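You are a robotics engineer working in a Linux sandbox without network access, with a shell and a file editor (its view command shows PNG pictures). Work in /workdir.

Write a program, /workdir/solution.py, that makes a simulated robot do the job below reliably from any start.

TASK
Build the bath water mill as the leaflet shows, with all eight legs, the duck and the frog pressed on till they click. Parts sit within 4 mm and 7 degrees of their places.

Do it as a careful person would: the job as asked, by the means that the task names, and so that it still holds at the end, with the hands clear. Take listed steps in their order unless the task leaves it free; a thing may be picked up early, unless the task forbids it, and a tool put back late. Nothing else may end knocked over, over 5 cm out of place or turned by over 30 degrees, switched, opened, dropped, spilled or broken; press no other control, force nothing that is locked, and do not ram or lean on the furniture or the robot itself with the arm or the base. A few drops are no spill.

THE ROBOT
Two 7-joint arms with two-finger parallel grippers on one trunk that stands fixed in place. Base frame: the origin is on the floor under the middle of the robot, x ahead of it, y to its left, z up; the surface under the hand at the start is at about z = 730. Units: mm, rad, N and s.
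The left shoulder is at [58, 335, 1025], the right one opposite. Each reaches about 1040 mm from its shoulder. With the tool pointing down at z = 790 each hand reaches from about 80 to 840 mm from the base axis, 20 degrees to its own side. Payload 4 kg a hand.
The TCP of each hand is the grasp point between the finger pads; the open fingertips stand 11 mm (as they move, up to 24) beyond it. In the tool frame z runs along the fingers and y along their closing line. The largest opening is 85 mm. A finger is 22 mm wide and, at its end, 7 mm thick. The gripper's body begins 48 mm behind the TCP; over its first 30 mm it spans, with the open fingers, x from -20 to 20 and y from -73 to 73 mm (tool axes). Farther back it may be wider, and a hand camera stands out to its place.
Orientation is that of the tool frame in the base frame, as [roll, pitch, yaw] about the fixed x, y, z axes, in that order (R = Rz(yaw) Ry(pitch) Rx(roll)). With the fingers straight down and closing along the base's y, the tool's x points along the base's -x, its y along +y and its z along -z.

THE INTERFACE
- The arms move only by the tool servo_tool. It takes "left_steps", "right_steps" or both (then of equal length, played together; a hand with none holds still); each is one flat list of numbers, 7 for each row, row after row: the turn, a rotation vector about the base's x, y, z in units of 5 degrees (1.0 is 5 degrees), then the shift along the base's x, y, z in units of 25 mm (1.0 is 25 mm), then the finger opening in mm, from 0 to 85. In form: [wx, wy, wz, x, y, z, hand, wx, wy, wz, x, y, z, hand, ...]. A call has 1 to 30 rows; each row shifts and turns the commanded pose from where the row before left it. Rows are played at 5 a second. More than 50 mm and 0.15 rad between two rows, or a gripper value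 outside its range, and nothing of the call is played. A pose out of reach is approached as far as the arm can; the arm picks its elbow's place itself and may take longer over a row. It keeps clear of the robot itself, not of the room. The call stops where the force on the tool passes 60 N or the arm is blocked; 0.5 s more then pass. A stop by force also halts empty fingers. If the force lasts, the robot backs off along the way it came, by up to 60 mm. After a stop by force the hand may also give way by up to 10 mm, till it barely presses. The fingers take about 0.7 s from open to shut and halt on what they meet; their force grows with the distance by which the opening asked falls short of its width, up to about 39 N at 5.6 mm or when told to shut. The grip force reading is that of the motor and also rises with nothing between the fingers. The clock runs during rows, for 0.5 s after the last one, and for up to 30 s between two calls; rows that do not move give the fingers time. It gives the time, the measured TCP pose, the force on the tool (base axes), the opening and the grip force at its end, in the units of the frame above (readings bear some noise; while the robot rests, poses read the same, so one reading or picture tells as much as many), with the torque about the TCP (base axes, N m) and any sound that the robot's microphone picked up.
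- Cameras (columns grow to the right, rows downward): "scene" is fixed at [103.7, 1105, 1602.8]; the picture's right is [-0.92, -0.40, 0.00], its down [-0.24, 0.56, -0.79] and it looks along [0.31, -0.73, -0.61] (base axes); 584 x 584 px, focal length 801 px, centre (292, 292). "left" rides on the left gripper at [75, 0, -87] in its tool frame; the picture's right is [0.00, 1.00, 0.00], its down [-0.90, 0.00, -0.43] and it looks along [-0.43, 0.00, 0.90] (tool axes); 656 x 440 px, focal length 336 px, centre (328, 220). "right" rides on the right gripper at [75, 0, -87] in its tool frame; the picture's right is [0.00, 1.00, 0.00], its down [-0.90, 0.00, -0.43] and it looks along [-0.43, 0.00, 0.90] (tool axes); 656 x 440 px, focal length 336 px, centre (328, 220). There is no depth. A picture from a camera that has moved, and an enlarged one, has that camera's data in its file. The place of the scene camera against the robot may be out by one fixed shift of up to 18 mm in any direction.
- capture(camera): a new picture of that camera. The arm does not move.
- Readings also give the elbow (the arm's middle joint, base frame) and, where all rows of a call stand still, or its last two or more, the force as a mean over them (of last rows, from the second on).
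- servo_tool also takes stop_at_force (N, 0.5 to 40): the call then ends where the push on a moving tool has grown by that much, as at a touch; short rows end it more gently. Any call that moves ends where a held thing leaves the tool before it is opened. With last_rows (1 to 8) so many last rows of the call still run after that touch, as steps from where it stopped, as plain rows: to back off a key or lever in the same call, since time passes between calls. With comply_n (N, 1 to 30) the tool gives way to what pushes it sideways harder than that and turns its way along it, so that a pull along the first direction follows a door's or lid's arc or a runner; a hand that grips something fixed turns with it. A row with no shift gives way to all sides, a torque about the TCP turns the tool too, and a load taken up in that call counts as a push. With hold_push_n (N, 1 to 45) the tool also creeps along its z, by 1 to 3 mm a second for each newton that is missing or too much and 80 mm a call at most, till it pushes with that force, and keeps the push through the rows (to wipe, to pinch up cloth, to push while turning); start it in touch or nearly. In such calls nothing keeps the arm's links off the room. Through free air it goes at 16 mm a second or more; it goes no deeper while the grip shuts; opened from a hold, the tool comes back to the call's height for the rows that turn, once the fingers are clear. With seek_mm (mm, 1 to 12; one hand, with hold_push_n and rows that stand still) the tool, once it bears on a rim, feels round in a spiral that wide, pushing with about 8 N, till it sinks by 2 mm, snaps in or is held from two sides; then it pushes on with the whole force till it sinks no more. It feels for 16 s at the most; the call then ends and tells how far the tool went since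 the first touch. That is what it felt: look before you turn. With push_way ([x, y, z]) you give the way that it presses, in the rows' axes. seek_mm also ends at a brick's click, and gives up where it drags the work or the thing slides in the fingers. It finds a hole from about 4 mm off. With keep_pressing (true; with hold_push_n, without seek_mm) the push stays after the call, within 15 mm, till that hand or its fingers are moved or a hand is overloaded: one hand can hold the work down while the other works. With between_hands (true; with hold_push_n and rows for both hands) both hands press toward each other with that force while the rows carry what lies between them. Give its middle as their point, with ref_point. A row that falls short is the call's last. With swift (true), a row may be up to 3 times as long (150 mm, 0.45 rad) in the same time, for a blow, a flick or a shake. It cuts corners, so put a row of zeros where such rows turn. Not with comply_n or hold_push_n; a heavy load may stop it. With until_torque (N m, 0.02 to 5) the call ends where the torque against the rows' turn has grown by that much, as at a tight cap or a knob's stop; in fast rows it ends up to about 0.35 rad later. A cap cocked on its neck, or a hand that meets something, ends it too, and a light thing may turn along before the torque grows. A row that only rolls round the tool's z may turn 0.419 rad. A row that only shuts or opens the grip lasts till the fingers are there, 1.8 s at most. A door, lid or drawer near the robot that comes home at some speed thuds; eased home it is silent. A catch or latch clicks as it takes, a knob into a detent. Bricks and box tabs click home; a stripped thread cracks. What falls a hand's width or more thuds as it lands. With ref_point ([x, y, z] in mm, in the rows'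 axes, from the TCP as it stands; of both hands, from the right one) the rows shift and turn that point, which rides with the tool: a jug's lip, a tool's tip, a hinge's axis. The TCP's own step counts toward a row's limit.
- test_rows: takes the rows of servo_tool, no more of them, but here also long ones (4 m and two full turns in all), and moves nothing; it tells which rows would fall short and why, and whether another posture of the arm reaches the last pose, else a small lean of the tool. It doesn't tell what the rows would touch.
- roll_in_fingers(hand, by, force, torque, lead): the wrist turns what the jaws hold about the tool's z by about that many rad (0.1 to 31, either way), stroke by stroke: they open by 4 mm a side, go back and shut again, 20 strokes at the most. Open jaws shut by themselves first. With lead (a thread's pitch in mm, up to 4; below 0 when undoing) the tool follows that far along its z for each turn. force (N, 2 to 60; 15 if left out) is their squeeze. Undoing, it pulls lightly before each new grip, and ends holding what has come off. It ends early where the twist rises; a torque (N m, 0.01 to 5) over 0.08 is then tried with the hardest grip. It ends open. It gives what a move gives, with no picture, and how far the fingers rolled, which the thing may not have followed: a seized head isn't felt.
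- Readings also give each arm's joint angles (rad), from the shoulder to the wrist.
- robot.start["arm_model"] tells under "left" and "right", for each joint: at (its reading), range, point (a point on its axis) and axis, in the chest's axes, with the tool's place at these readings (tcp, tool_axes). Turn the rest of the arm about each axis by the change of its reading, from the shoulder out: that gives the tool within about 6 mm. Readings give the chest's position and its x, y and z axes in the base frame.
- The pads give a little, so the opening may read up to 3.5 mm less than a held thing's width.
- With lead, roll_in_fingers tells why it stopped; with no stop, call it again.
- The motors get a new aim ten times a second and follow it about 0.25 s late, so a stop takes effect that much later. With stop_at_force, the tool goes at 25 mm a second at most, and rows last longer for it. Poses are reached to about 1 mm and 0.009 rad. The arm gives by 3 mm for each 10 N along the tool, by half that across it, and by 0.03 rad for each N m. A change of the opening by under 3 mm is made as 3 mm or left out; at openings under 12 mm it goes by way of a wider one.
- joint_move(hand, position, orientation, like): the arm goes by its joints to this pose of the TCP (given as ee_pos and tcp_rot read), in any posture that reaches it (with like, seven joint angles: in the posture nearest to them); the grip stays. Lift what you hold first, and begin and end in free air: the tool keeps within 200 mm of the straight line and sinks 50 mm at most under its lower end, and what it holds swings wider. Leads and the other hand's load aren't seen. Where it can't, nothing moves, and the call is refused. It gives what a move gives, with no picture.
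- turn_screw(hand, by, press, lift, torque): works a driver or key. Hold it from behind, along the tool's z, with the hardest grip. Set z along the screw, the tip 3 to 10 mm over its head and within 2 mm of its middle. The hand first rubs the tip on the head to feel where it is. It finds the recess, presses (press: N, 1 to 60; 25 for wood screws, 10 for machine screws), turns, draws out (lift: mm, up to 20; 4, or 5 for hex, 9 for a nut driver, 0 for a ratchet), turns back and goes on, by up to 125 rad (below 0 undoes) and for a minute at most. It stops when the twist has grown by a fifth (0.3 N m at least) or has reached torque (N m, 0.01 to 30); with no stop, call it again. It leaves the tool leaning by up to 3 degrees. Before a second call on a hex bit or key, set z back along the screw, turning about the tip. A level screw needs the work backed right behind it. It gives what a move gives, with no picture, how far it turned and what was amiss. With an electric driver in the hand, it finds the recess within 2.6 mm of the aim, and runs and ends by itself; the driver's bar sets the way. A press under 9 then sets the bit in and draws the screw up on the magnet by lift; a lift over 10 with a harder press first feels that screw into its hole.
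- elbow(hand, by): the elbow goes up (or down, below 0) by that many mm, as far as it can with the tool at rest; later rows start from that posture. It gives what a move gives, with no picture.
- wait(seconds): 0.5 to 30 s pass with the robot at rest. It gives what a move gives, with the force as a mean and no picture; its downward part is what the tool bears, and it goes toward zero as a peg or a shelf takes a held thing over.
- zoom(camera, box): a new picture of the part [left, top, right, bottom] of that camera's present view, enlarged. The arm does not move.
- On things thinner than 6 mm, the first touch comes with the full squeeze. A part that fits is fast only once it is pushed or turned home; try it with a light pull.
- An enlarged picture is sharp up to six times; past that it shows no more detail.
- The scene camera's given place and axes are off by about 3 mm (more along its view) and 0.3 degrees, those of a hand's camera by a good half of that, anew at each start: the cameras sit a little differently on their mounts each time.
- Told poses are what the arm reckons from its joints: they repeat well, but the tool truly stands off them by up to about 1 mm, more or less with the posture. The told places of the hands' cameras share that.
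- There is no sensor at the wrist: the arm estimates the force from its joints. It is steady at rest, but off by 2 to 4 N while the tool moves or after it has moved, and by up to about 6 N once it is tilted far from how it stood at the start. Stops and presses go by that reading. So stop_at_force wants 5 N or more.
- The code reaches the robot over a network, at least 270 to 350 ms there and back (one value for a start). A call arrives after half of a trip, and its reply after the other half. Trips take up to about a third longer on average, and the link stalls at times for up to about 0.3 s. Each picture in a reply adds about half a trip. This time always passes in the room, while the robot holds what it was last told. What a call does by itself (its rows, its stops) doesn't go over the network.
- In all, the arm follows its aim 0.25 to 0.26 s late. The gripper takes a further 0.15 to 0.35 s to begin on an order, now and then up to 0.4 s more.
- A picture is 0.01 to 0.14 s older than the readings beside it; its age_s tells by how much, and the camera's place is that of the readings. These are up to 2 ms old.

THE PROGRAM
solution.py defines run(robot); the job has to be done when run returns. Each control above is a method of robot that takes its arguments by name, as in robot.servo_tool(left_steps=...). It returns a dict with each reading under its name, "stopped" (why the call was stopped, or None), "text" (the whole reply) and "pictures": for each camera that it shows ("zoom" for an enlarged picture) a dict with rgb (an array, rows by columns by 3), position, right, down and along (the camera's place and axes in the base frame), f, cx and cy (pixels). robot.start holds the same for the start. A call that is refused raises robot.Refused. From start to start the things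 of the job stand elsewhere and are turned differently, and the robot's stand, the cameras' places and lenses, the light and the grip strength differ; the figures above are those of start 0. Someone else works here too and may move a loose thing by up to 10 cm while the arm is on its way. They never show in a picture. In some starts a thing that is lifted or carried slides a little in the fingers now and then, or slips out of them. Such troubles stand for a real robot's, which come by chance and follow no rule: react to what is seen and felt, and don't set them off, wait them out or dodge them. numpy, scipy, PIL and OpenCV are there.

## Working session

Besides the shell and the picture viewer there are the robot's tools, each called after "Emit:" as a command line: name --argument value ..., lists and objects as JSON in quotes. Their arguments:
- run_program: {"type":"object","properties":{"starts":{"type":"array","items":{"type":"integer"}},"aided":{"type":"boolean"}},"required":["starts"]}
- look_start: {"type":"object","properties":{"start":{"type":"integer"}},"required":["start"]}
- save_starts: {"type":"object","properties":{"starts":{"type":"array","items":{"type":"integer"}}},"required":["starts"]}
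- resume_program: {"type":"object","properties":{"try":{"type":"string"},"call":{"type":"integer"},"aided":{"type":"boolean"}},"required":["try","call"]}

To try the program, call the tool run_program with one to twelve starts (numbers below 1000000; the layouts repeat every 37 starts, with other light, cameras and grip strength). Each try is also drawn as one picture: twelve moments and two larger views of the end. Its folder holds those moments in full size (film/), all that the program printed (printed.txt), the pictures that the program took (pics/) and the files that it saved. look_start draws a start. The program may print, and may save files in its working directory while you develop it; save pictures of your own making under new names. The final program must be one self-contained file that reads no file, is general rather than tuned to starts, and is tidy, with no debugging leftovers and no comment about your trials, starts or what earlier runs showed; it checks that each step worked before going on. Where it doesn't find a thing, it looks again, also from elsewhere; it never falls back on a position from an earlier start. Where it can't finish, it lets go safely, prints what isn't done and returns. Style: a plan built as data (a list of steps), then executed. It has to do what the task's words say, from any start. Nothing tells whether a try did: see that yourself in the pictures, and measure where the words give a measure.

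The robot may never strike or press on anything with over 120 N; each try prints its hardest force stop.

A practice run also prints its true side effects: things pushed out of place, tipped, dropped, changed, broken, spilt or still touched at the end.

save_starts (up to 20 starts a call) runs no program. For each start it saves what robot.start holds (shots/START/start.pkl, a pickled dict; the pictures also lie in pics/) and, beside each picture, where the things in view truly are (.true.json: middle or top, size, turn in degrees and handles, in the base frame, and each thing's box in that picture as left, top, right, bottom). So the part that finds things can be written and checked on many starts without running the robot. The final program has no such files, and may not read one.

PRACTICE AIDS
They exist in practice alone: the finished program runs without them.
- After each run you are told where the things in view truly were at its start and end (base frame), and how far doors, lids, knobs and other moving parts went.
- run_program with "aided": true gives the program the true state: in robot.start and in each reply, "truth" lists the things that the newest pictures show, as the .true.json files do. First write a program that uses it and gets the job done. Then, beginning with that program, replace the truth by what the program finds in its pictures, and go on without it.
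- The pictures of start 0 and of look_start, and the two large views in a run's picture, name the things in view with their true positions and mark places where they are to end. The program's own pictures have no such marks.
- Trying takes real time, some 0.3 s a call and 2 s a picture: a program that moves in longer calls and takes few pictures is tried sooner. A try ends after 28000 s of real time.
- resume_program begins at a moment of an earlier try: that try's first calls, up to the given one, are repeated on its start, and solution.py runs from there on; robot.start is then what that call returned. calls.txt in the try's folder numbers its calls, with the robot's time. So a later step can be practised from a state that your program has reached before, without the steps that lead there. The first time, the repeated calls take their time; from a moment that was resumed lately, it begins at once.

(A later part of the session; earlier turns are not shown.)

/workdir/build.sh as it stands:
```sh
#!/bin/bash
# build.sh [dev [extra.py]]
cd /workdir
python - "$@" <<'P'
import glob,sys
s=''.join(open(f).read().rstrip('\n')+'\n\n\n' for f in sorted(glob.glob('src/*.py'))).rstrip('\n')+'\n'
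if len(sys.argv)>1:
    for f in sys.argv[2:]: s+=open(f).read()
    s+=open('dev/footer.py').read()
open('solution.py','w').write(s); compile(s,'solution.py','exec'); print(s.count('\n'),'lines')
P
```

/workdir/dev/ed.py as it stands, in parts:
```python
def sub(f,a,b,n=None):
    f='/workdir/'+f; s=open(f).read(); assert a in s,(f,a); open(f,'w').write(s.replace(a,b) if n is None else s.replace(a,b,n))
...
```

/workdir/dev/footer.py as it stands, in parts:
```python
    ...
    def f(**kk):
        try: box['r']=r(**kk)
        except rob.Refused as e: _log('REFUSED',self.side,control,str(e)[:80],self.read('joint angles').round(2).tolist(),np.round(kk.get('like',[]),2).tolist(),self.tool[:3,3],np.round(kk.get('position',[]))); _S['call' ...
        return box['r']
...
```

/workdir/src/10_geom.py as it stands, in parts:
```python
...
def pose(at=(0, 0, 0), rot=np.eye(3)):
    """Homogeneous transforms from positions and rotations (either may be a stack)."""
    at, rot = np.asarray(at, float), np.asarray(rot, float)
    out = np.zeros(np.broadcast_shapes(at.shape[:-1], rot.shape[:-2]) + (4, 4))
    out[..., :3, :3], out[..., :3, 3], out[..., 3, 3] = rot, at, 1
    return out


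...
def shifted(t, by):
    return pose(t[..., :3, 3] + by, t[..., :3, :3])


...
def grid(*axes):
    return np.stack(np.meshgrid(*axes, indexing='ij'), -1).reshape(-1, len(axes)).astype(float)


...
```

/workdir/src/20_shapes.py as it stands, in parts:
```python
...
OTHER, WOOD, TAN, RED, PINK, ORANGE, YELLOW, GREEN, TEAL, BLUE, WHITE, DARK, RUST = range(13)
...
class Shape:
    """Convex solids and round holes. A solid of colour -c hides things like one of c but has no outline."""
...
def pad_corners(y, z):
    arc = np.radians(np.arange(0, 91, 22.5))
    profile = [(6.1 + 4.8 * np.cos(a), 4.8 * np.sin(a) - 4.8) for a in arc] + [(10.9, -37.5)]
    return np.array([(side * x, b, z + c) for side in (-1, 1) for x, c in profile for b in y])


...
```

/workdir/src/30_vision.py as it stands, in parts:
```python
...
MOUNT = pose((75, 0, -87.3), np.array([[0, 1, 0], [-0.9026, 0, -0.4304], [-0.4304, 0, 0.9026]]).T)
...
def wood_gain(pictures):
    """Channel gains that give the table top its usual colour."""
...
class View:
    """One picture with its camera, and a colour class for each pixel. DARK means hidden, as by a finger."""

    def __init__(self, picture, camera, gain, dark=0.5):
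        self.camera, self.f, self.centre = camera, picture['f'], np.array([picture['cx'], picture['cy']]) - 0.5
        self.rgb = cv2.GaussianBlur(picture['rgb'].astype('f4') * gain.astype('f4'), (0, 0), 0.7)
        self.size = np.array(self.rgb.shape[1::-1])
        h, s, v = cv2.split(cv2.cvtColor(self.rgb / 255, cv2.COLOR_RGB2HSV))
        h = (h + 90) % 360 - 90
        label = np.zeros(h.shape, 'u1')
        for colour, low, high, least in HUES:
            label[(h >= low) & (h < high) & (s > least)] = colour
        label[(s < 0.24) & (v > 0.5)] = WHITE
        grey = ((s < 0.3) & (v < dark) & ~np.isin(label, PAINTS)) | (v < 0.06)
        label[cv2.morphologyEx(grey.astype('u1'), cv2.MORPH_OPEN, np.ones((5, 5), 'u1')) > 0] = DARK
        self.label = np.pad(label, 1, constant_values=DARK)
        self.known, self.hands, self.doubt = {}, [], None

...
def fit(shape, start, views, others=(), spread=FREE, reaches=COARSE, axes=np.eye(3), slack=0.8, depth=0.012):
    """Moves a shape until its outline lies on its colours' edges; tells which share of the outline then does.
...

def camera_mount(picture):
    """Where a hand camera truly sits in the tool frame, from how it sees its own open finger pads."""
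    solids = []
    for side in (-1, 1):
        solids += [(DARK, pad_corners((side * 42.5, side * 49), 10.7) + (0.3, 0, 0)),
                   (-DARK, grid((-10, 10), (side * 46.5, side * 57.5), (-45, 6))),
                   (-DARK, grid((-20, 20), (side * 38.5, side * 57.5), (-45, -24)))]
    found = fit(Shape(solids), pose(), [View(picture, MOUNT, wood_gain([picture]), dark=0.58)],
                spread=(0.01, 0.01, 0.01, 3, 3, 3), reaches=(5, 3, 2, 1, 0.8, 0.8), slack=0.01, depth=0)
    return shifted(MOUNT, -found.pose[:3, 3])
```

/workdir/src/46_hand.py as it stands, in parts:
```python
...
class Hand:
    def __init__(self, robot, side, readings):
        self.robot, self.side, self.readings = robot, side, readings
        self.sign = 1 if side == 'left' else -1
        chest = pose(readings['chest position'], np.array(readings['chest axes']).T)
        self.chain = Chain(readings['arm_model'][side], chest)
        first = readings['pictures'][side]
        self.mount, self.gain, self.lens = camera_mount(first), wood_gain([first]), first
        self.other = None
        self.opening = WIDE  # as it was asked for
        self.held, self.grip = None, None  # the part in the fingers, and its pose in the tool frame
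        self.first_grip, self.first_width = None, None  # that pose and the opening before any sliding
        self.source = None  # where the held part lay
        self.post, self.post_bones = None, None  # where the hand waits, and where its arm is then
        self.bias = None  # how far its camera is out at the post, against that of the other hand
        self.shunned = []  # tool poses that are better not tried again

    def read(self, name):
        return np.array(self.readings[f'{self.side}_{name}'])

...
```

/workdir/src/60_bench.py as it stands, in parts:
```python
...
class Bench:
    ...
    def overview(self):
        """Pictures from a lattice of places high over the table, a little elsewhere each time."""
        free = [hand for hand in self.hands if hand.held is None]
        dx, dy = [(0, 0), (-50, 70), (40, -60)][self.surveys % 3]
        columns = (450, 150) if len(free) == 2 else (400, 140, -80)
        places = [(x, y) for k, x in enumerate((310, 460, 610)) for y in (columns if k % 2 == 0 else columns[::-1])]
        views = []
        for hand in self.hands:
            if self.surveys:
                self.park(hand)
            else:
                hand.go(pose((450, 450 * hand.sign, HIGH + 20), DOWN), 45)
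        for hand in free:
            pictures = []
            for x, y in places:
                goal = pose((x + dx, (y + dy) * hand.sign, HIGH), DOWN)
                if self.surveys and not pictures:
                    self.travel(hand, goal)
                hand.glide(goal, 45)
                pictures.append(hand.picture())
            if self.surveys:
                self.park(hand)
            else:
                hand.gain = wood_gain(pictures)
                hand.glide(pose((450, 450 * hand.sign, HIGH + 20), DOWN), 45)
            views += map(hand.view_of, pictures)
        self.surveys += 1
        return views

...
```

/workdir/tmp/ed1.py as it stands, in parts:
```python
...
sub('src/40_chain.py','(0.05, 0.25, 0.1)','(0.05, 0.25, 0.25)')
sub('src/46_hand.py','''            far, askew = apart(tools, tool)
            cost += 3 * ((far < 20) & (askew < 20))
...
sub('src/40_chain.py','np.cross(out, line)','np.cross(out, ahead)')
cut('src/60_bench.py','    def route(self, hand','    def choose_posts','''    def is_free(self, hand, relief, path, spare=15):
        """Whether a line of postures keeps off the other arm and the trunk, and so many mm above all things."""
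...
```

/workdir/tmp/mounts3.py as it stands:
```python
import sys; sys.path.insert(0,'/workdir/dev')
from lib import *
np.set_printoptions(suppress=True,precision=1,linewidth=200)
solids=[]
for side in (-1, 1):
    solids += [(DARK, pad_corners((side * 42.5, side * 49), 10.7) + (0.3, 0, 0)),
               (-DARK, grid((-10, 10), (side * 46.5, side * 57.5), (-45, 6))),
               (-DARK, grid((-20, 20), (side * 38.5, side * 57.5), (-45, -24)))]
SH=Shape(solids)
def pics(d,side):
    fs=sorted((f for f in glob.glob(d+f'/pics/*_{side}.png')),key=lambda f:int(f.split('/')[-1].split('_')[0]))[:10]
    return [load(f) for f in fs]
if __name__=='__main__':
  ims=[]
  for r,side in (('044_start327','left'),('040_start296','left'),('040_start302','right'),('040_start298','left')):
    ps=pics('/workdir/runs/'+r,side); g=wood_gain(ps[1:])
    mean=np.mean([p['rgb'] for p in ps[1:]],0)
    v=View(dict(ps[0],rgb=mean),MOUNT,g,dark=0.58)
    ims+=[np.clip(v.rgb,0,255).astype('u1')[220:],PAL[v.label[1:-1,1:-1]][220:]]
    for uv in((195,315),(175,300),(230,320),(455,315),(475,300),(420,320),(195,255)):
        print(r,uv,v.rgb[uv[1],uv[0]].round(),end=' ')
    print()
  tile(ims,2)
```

View /workdir/tmp/a.png

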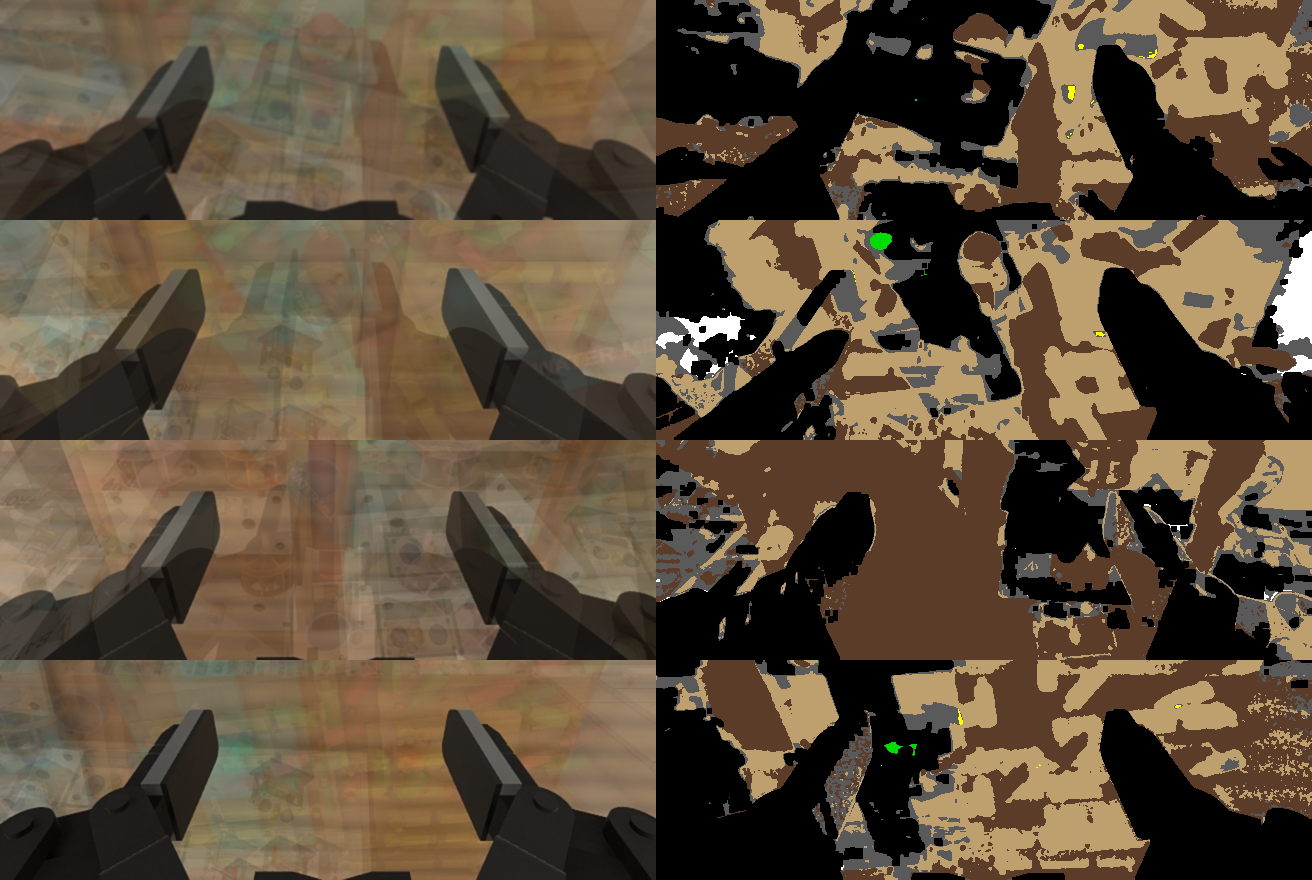

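```bash
cd /workdir/dev && cp -r ../src ../old/src_ctx13a && cat ed.py && cat > ../tmp/e1.py <<'E'
import sys; sys.path.insert(0,'/workdir/dev')
from ed import *
sub('src/30_vision.py',"def __init__(self, picture, camera, gain, dark=0.5):","def __init__(self, picture, camera, gain, dark=0.5, black=0.06):")
sub('src/30_vision.py',"| (v < 0.06)","| (v < black)")
E
python ../tmp/e1.py; cat > ../tmp/mounts4.py <<'E'
import sys; sys.path.insert(0,'/workdir/tmp')
from mounts3 import *
def new(ps,g,black=0.33):
    views=[View(p,MOUNT,g,dark=0.58,black=black) for p in ps]
    fits=[fit(SH,pose(s),views,spread=(0.01,0.01,0.01,3,3,3),reaches=(5,3,2,1,0.8,0.8),slack=0.01,depth=0) for s in ((0,0,0),(0,0,4),(-3,0,4),(0,0,-4))]
    return fits
seen=set()
for d in sorted(glob.glob('/workdir/runs/0[2-4]*_start*'),reverse=True):
    s=d.split('start')[-1]
    if s in seen or not glob.glob(d+'/pics/005_left.png'): continue
    seen.add(s)
    for side in('left','right'):
        ps=pics(d,side)[:7]; g=wood_gain(ps[1:]); old=(camera_mount(ps[0])-MOUNT)[:3,3]
        t=time.time(); fs=new(ps,g); P=np.array([-f.pose[:3,3] for f in fs]); b=max(fs,key=lambda f:f.share*f.count)
        print(s,side[0],'old',old,'new',-b.pose[:3,3],'diff',-b.pose[:3,3]-old,f'{b.share:.2f}/{b.count}','spread',np.ptp(P,axis=0).max().round(1),round(time.time()-t,1),'<<<'*int(np.abs(-b.pose[:3,3]-old).max()>0.6),flush=True)
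    if len(seen)>45: break
E
python ../tmp/mounts4.py
```

```text
def sub(f,a,b,n=None):
    f='/workdir/'+f; s=open(f).read(); assert a in s,(f,a); open(f,'w').write(s.replace(a,b) if n is None else s.replace(a,b,n))
def cut(f,a,b,new=''):
    f='/workdir/'+f; s=open(f).read(); i=s.index(a); j=s.index(b,i+1); open(f,'w').write(s[:i]+new+s[j:])
329 l old [0.4 0.1 0.7] new [0.5 0.1 0.4] diff [ 0.1  0.  -0.2] 0.98/265 spread 0.0 0.3 
329 r old [-1.2 -1.2  0.5] new [-1.1 -1.2  0.3] diff [ 0.2 -0.  -0.2] 0.98/272 spread 0.0 0.3 
327 l old [1.4 1.1 0.4] new [ 1.7  1.3 -5.2] diff [ 0.2  0.2 -5.6] 0.97/272 spread 3.6 0.3 <<<
327 r old [ 0.5  1.4 -0.9] new [ 0.6  1.4 -1.1] diff [ 0.1 -0.  -0.2] 0.98/269 spread 0.0 0.3 
326 l old [ 1.  -1.8 -0.5] new [ 1.2 -1.8 -0.9] diff [ 0.2 -0.1 -0.4] 0.96/280 spread 0.0 0.3 
326 r old [-0.4  1.3 -2.2] new [-0.3  1.2 -2.4] diff [ 0.1 -0.1 -0.2] 0.97/255 spread 0.0 0.3 
324 l old [-0.8 -0.9 -0.2] new [-0.7 -0.9 -0.2] diff [ 0.  0. -0.] 0.97/275 spread 0.0 0.3 
324 r old [-0.5  1.1  0.8] new [-0.5  1.   0.8] diff [ 0.1 -0.  -0.1] 0.98/276 spread 0.0 0.3 
323 l old [-0.7  0.9  0.9] new [-0.6  0.8  0.6] diff [ 0.1 -0.1 -0.2] 0.98/280 spread 0.0 0.3 
323 r old [-1.1 -0.2  0.5] new [-1.  -0.2  0.3] diff [ 0.1 -0.  -0.2] 0.97/271 spread 0.0 0.3 
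321 l old [ 1.   1.  -0.6] new [ 1.2  1.  -1.1] diff [ 0.2  0.  -0.5] 0.97/279 spread 0.0 0.3 
321 r old [0.5 1.1 2.6] new [0.7 1.1 2.5] diff [ 0.2  0.  -0.1] 0.96/273 spread 0.0 0.2 
320 l old [-0.5 -0.9 -0.9] new [-0.5 -0.7 -1.1] diff [ 0.   0.2 -0.1] 0.97/274 spread 0.0 0.3 
320 r old [ 1.6 -1.5  1.2] new [ 1.7 -1.5  1.1] diff [ 0.1 -0.  -0.1] 0.97/268 spread 0.0 0.3 
318 l old [1.1 2.8 0.8] new [1.2 2.8 0.5] diff [ 0.1 -0.  -0.3] 0.97/277 spread 0.0 0.3 
318 r old [ 1.9  0.9 -1.3] new [ 2.   0.9 -1.4] diff [ 0.1  0.  -0.1] 0.97/279 spread 0.0 0.2 
317 l old [-3.1  1.4  1.4] new [-2.9  1.5  0.7] diff [ 0.2  0.  -0.6] 0.98/279 spread 0.0 0.3 <<<
317 r old [ 1.  -2.2 -1.5] new [ 1.1 -2.2 -1.6] diff [ 0.1 -0.  -0.1] 0.98/278 spread 0.0 0.3 
315 l old [-0.2 -0.5 -2.1] new [-0.1 -0.5 -2.4] diff [ 0.2 -0.1 -0.3] 0.98/276 spread 0.0 0.3 
315 r old [0.1 0.1 2.8] new [0.1 0.1 2.8] diff [ 0. -0.  0.] 0.96/253 spread 0.0 0.3 
314 l old [ 0.5  1.  -0.1] new [ 0.6  1.  -0.5] diff [ 0.  -0.  -0.3] 0.97/276 spread 0.0 0.3 
314 r old [-0.8  2.6  1.9] new [-0.8  2.6  2. ] diff [ 0. -0.  0.] 0.96/277 spread 0.0 0.3 
313 l old [-1.3  0.4 -0.2] new [-1.2  0.3 -0.6] diff [ 0.1 -0.1 -0.4] 0.98/274 spread 0.0 0.3 
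313 r old [-0.8 -0.5  1.6] new [-0.5 -0.5  1.4] diff [ 0.3  0.  -0.2] 0.98/274 spread 0.0 0.3 
25 l old [-2.5 -0.5  1.7] new [-2.4 -0.5  1.5] diff [ 0.1 -0.  -0.2] 0.98/277 spread 0.0 0.3 
25 r old [-0.3 -0.1  1.1] new [-0.2 -0.1  1.1] diff [ 0.1  0.  -0.1] 0.97/273 spread 0.0 0.3 
22 l old [-0.3  0.9 -0.7] new [-0.3  0.9 -0.8] diff [ 0.  -0.  -0.1] 0.97/274 spread 0.0 0.3 
22 r old [-0.6  1.1  1.6] new [-0.4  1.   1.6] diff [ 0.2 -0.  -0.1] 0.97/272 spread 0.0 0.3 
21 l old [-0.1  0.3  2.7] new [0.1 0.2 2.2] diff [ 0.3 -0.1 -0.4] 0.98/280 spread 0.0 0.3 
21 r old [ 2.  -0.8 -2. ] new [ 2.1 -0.8 -2. ] diff [ 0.1 -0.  -0. ] 0.98/276 spread 0.0 0.3 
18 l old [-1.4 -0.3  1.1] new [-1.4 -0.3  0.9] diff [ 0.1 -0.  -0.2] 0.98/272 spread 0.0 0.3 
18 r old [ 0.4 -1.4 -2.3] new [ 0.5 -1.4 -2.6] diff [ 0.1 -0.  -0.2] 0.98/274 spread 0.0 0.3 
17 l old [ 2.4  0.6 -1.6] new [ 2.4  0.6 -1.7] diff [ 0.  -0.  -0.1] 0.98/280 spread 0.0 0.3 
17 r old [-2.1 -0.8 -0.3] new [-2.  -0.8 -0.6] diff [ 0.1  0.  -0.3] 0.97/276 spread 0.0 0.3 
12 l old [-1.9 -0.1 -0.1] new [-1.9 -0.1 -0.2] diff [ 0.  -0.  -0.1] 0.98/280 spread 0.0 0.3 
12 r old [-0.2  1.3 -3.1] new [-0.2  1.3 -3.2] diff [ 0.1 -0.  -0.2] 0.97/275 spread 0.0 0.3 
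312 l old [ 0.7 -0.9 -0.8] new [ 0.8 -0.9 -1.2] diff [ 0.1 -0.  -0.4] 0.96/274 spread 0.0 0.3 
312 r old [-1.1  0.4  0.8] new [-1.1  0.3  0.7] diff [-0. -0. -0.] 0.98/260 spread 0.1 0.3 
311 l old [-1.   0.6  1.8] new [-0.7  0.6  1.2] diff [ 0.3  0.1 -0.6] 0.98/280 spread 0.0 0.3 <<<
311 r old [-0.5  0.7  1.1] new [-0.4  0.7  1.1] diff [ 0.   0.  -0.1] 0.97/274 spread 0.0 0.3 
310 l old [-0.  -0.8  1.7] new [ 0.1 -0.8  1.4] diff [ 0.1 -0.  -0.3] 0.98/280 spread 0.0 0.3 
310 r old [ 1.2 -0.2  2.9] new [ 1.3 -0.2  3. ] diff [0. 0. 0.] 0.96/276 spread 0.0 0.3 
308 l old [-0.8  0.4  0.3] new [-0.7  0.3  0.1] diff [ 0.1 -0.1 -0.2] 0.98/280 spread 0.0 0.2 
308 r old [-0.   0.2 -1.4] new [ 0.2  0.3 -1.7] diff [ 0.2  0.  -0.3] 0.97/274 spread 0.0 0.3 
307 l old [-0.   0.5  5.2] new [0.  0.5 5. ] diff [ 0.1  0.1 -0.1] 0.97/280 spread 0.0 0.3 
307 r old [-1.1 -1.7 -0.9] new [-0.8 -1.6 -1.3] diff [ 0.3  0.1 -0.4] 0.98/266 spread 0.0 0.2 
305 l old [ 3.7 -1.2 -2.7] new [ 3.8 -1.2 -2.8] diff [ 0.  -0.  -0.1] 0.98/273 spread 0.0 0.3 
305 r old [-3.1  0.3  4.1] new [-3.   0.3  4. ] diff [ 0.1 -0.  -0. ] 0.98/275 spread 0.0 0.3 
304 l old [-0.4  0.5  1.9] new [-0.3  0.6  1.8] diff [ 0.1  0.1 -0.1] 0.97/279 spread 0.0 0.3 
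304 r old [ 2.   1.2 -1.7] new [ 2.1  1.2 -1.7] diff [ 0.1 -0.  -0.1] 0.98/269 spread 0.0 0.3 
302 l old [-0.4 -0.8  3.6] new [-1.8  0.   5.4] diff [-1.4  0.8  1.9] 0.96/273 spread 0.0 0.3 <<<
302 r old [ 1.6 -1.8 -2.1] new [ 1.9 -1.8 -2.2] diff [ 0.2  0.  -0.1] 0.98/266 spread 0.0 0.3 
301 l old [ 1.1  1.6 -3.7] new [ 1.3  1.6 -4.3] diff [ 0.2  0.  -0.6] 0.98/279 spread 1.9 0.3 
301 r old [ 1.7 -1.   2.1] new [ 1.7 -1.   2. ] diff [ 0.1 -0.  -0.1] 0.98/277 spread 0.0 0.3 
299 l old [ 1.1 -0.6 -0.1] new [ 1.2 -0.6 -0.2] diff [ 0.   0.  -0.1] 0.97/274 spread 0.0 0.3 
299 r old [1.  0.2 2. ] new [1.1 0.2 2. ] diff [ 0.1 -0.  -0. ] 0.98/276 spread 0.0 0.3 
298 l old [ 0.2  0.1 -0.9] new [ 2.1 -0.9 -3.5] diff [ 1.9 -1.  -2.6] 0.98/280 spread 0.0 0.3 <<<
298 r old [ 1.2 -0.1 -2. ] new [ 1.2 -0.1 -2. ] diff [ 0.  -0.  -0.1] 0.97/278 spread 0.0 0.3 
296 l old [-1.   0.9  0.4] new [-2.1  1.5  2.2] diff [-1.   0.7  1.8] 0.98/279 spread 0.1 0.3 <<<
296 r old [-2.1  2.6  4.5] new [-2.1  2.6  4.5] diff [-0. -0.  0.] 0.97/274 spread 0.0 0.3 
8 l old [-1.4 -0.8  0.6] new [-1.3 -0.8  0.4] diff [ 0.  -0.  -0.2] 0.96/280 spread 0.0 0.3 
8 r old [ 0.7  0.9 -1.9] new [ 0.8  0.9 -1.9] diff [ 0.1 -0.  -0. ] 0.97/272 spread 0.0 0.3 
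5 l old [-1.5 -0.8  2.2] new [-1.5 -0.9  2. ] diff [ 0.1 -0.  -0.1] 0.98/280 spread 0.0 0.3 
5 r old [ 3.  -0.8 -1.6] new [ 3.2 -0.8 -1.8] diff [ 0.2 -0.  -0.3] 0.96/279 spread 0.0 0.3 
4 l old [0.5 0.3 0.7] new [0.7 0.3 0.4] diff [ 0.2 -0.1 -0.3] 0.95/274 spread 0.0 0.3 
4 r old [-0.5 -0.7  4.3] new [-0.3 -0.8  4. ] diff [ 0.2 -0.  -0.3] 0.98/273 spread 0.0 0.3 
2 l old [ 0.5 -0.4  2.4] new [ 0.5 -0.3  2.3] diff [ 0.   0.1 -0.1] 0.98/277 spread 0.0 0.3 
2 r old [-2.4  0.7  0.6] new [-2.3  0.6  0.6] diff [ 0.1 -0.  -0. ] 0.98/277 spread 0.0 0.3 
10 l old [0.  0.8 0.5] new [0.2 0.7 0.5] diff [ 0.1 -0.  -0. ] 0.97/277 spread 0.0 0.3 
10 r old [ 1.1 -0.4 -1.2] new [ 3.2  0.7 -4.5] diff [ 2.1  1.1 -3.4] 0.96/277 spread 1.5 0.3 <<<
1 l old [-1.3 -0.4  1.5] new [-1.1 -0.2  1.2] diff [ 0.2  0.2 -0.3] 0.97/275 spread 0.0 0.3 
1 r old [ 0.9 -0.3 -2. ] new [ 0.9 -0.3 -2.1] diff [ 0. -0. -0.] 0.95/269 spread 0.0 0.3 
61 l old [-0.3 -0.1  0.2] new [-0.2 -0.1 -0.2] diff [ 0.1  0.  -0.4] 0.97/275 spread 0.0 0.3 
61 r old [-1.4  1.6  3.6] new [-1.3  1.6  3.6] diff [ 0.1 -0.  -0. ] 0.96/272 spread 0.0 0.3 
58 l old [ 1.8  1.3 -1.2] new [ 2.   1.2 -1.4] diff [ 0.2 -0.1 -0.2] 0.97/274 spread 0.0 0.3 
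58 r old [-1.4  0.1 -1.1] new [ 0.9 -0.9 -3.8] diff [ 2.3 -1.  -2.6] 0.98/277 spread 0.0 0.3 <<<
55 l old [-0.3  0.3 -0.3] new [-0.1  0.4 -0.7] diff [ 0.2  0.1 -0.4] 0.97/276 spread 0.0 0.3 
55 r old [ 1.4  1.5 -1. ] new [ 1.5  1.5 -1.1] diff [ 0.1 -0.  -0.1] 0.97/272 spread 0.0 0.3 
52 l old [-0.7 -0.2  1.9] new [-0.6 -0.1  1.7] diff [ 0.1  0.1 -0.1] 0.98/280 spread 0.0 0.3 
52 r old [ 0.7 -0.4  1.3] new [ 0.8 -0.4  1.2] diff [ 0.  -0.  -0.1] 0.98/271 spread 0.0 0.3 
49 l old [-0.9  2.1  2.9] new [-0.8  2.1  2.8] diff [ 0.1 -0.  -0.2] 0.98/280 spread 0.0 0.3 
49 r old [-1.2  0.7  0.7] new [-1.1  0.7  0.7] diff [ 0.  -0.  -0.1] 0.96/273 spread 0.0 0.3 
46 l old [-1.8 -0.2  0.1] new [-1.7 -0.3  0.1] diff [ 0. -0. -0.] 0.98/278 spread 0.0 0.3 
46 r old [-0.5 -1.  -0.9] new [-0.4 -0.9 -0.9] diff [ 0.  0. -0.] 0.98/275 spread 0.0 0.3 
43 l old [0.  0.4 0.5] new [0.1 0.3 0.3] diff [ 0.1 -0.1 -0.3] 0.98/278 spread 0.0 0.3 
43 r old [-0.9  1.4  0.9] new [-0.8  1.4  0.7] diff [ 0.1 -0.  -0.2] 0.97/273 spread 0.0 0.3 
40 l old [-0.3 -0.8 -2.3] new [-0.3 -0.8 -2.5] diff [ 0.  -0.  -0.2] 0.98/279 spread 0.0 0.3 
40 r old [-1.9 -1.9  3.1] new [-1.8 -1.9  3. ] diff [ 0.1 -0.  -0.1] 0.97/277 spread 0.0 0.3 
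235 l old [-0.1  0.5 -1.6] new [-0.1  0.4 -1.7] diff [ 0.  -0.  -0.1] 0.98/278 spread 0.0 0.3 
235 r old [-0.3  1.3  0.7] new [-0.2  1.3  0.6] diff [ 0.1 -0.  -0.1] 0.98/272 spread 0.0 0.3 
232 l old [ 0.2 -1.5 -1. ] new [ 0.3 -1.5 -1. ] diff [ 0.1 -0.  -0. ] 0.98/277 spread 0.0 0.3 
232 r old [-1.8  0.3 -1.1] new [-1.8  0.3 -1.2] diff [ 0.  -0.  -0.1] 0.96/279 spread 0.0 0.3 
```

```bash
cd /workdir/dev && cat > ../tmp/e2.py <<'E'
import sys; sys.path.insert(0,'/workdir/dev')
from ed import *
s=open('/workdir/src/30_vision.py').read(); i=s.index('def camera_mount')
open('/workdir/src/30_vision.py','w').write(s[:i]+'''def camera_mount(pictures, gain):
    """Where a hand camera truly sits in the tool frame, from how it sees its own open finger pads."""
    solids = []
    for side in (-1, 1):
        solids += [(DARK, pad_corners((side * 42.5, side * 49), 10.7) + (0.2, 0, 0.2)),
                   (-DARK, grid((-10, 10), (side * 46.5, side * 57.5), (-45, 6))),
                   (-DARK, grid((-20, 20), (side * 38.5, side * 57.5), (-45, -24)))]
    pads, views = Shape(solids), [View(picture, MOUNT, gain, dark=0.58, black=0.33) for picture in pictures]
    fits = [fit(pads, start, views, (), (0.01, 0.01, 0.01, 4, 4, 4), (5, 3, 2, 1, 0.8, 0.8), slack=0.01, depth=0)
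            for start in pose(grid((-2.5, 2.5), (-1.5, 1.5), (-4, 0, 4)))]
    return shifted(MOUNT, -max(fits, key=lambda f: f.share * f.count).pose[:3, 3])
''')
sub('src/46_hand.py',"""        first = readings['pictures'][side]
        self.mount, self.gain, self.lens = camera_mount(first), wood_gain([first]), first
""","""        self.mount, self.gain, self.lens = MOUNT, np.ones(3), readings['pictures'][side]
""")
sub('src/60_bench.py',"""                hand.gain = wood_gain(pictures)
""","""                hand.gain = wood_gain(pictures)
                hand.mount = camera_mount(pictures, hand.gain)
""")
E
python ../tmp/e2.py; grep -n "camera_mount" *.py ../tmp/mem*.py | head -20; sed -n 1,100p ../src/10_geom.py
```

```text
footer.py:132:        g=globals(); keep=g['camera_mount'],g['wood_gain']; g['camera_mount']=g['wood_gain']=lambda p:None
footer.py:133:        _init(s,r,plan); g['camera_mount'],g['wood_gain']=keep
lib.py:11:        fs=sorted(glob.glob(d+f'pics/0[0-9][0-9]_{h}.png'))[:10]; p0=load(fs[0]); g,m=wood_gain([load(f) for f in fs[1:]]),camera_mount(p0)
"""Builds the bath water mill.

The job is a list of steps (PLAN). Things are found by fitting the outlines of their shapes to the hand cameras'
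pictures. For each step the robot picks a hand and a grasp, regrasping or making room where it must, lines the part
up with its seat by sight, lowers or presses it home, and looks whether it sits there. Units: mm, N and degrees.
"""
import contextlib
import copy
import functools
import itertools
from collections import Counter, namedtuple

import cv2
import numpy as np
from scipy import ndimage
from scipy.spatial import ConvexHull
from scipy.spatial.transform import Rotation

# ---------------------------------------------------------------- geometry

EX, EY, EZ = np.eye(3)
TABLE = 730.0


def unit(v):
    v = np.asarray(v, float)
    return v / np.maximum(np.linalg.norm(v, axis=-1, keepdims=True), 1e-12)


def turn(axis, degrees):
    """Rotation matrices about an axis; degrees may be an array."""
    return Rotation.from_rotvec(np.radians(np.multiply.outer(degrees, unit(axis)))).as_matrix()


def log_rot(rot):
    return Rotation.from_matrix(rot).as_rotvec()


def exp_rot(vec):
    return Rotation.from_rotvec(vec).as_matrix()


def angle(a, b):
    """Angle between two directions in degrees."""
    return np.degrees(np.arccos(np.clip(np.sum(unit(a) * unit(b), -1), -1, 1)))


def align(a, b):
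    """The least rotation that takes direction a to direction b."""
    return exp_rot(unit(np.cross(a, b) + 1e-12 * np.roll(a, 1)) * np.radians(angle(a, b)))


def pose(at=(0, 0, 0), rot=np.eye(3)):
    """Homogeneous transforms from positions and rotations (either may be a stack)."""
    at, rot = np.asarray(at, float), np.asarray(rot, float)
    out = np.zeros(np.broadcast_shapes(at.shape[:-1], rot.shape[:-2]) + (4, 4))
    out[..., :3, :3], out[..., :3, 3], out[..., 3, 3] = rot, at, 1
    return out


def inverse(t):
    rot = np.swapaxes(t[..., :3, :3], -1, -2)
    return pose(-(rot @ t[..., :3, 3:])[..., 0], rot)


def apply(t, points):
    return np.asarray(points, float) @ np.swapaxes(t[..., :3, :3], -1, -2) + t[..., None, :3, 3]


def point(t, p):
    return t[..., :3, :3] @ np.asarray(p, float) + t[..., :3, 3]


def shifted(t, by):
    return pose(t[..., :3, 3] + by, t[..., :3, :3])


def turned(t, rot, about):
    return pose(rot @ (t[:3, 3] - about) + about, rot @ t[:3, :3])


def grid(*axes):
    return np.stack(np.meshgrid(*axes, indexing='ij'), -1).reshape(-1, len(axes)).astype(float)


def spins(axis, step):
    return pose(rot=turn(axis, np.arange(0, 360, step)))


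def product(a, b):
    """Every transform of a times every transform of b."""
    return (a[:, None] @ b[None]).reshape(-1, 4, 4)


def apart(a, b):
    """Distance (mm) and angle (degrees) between poses."""
    cosine = (np.sum(a[..., :3, :3] * b[..., :3, :3], (-1, -2)) - 1) / 2
    return np.linalg.norm(a[..., :3, 3] - b[..., :3, 3], axis=-1), np.degrees(np.arccos(np.clip(cosine, -1, 1)))
```

```bash
cd /workdir/dev && sed -i 's/g,m=wood_gain(\[load(f) for f in fs\[1:\]\]),camera_mount(p0)/ps=[load(f) for f in fs[1:7]]; g=wood_gain(ps); m=camera_mount(ps,g)/' lib.py && cat > ../tmp/mounts5.py <<'E'
import sys; sys.path.insert(0,'/workdir/tmp')
from mounts3 import *
import lib
seen=set(); _f=lib.fit; last=[]
def ff(*a,**k): f=_f(*a,**k); last.append(f); return f
lib.fit=ff; R=[]
for d in sorted(glob.glob('/workdir/runs/0[2-4]*_start*'),reverse=True):
    s=d.split('start')[-1]
    if s in seen or not glob.glob(d+'/pics/005_left.png'): continue
    seen.add(s)
    for side in('left','right'):
        ps=pics(d,side)[1:7]; g=wood_gain(ps); last.clear(); m=(camera_mount(ps,g)-MOUNT)[:3,3]
        b=max(last,key=lambda f:f.share*f.count); n=sum(np.abs(f.pose-b.pose).max()<0.3 for f in last)
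        R.append((*m,b.share,b.count,n))
        if b.share<0.94 or b.count<215 or n<7: print(s,side,m,b.share,b.count,n)
R=np.array(R); print(len(R),R.mean(0),R.std(0),R.min(0),R.max(0))
E
python ../tmp/mounts5.py; cd .. && ./build.sh && awk 'length>120' solution.py; python -m pyflakes solution.py 2>&1 | head
```

```text
315 right [0.  0.1 3. ] 0.9585253456221198 212 12
1 right [ 0.8 -0.3 -1.9] 0.9358974358974359 229 12
93 right [ 1.8 -0.1 -1.6] 0.9493087557603687 212 12
75 right [ 1.   0.2 -1.5] 0.9148936170212766 230 12
56 right [ 0.9 -1.1 -2.9] 0.9770642201834863 213 12
246 [ -0.   -0.    0.2   1.  235.   12. ] [1.3 1.  2.  0.  5.2 0.3] [ -3.1  -3.4  -5.4   0.9 212.   10. ] [  3.7   3.1   6.4   1.  240.   12. ]
2125 lines
python3.13: No module named pyflakes
```

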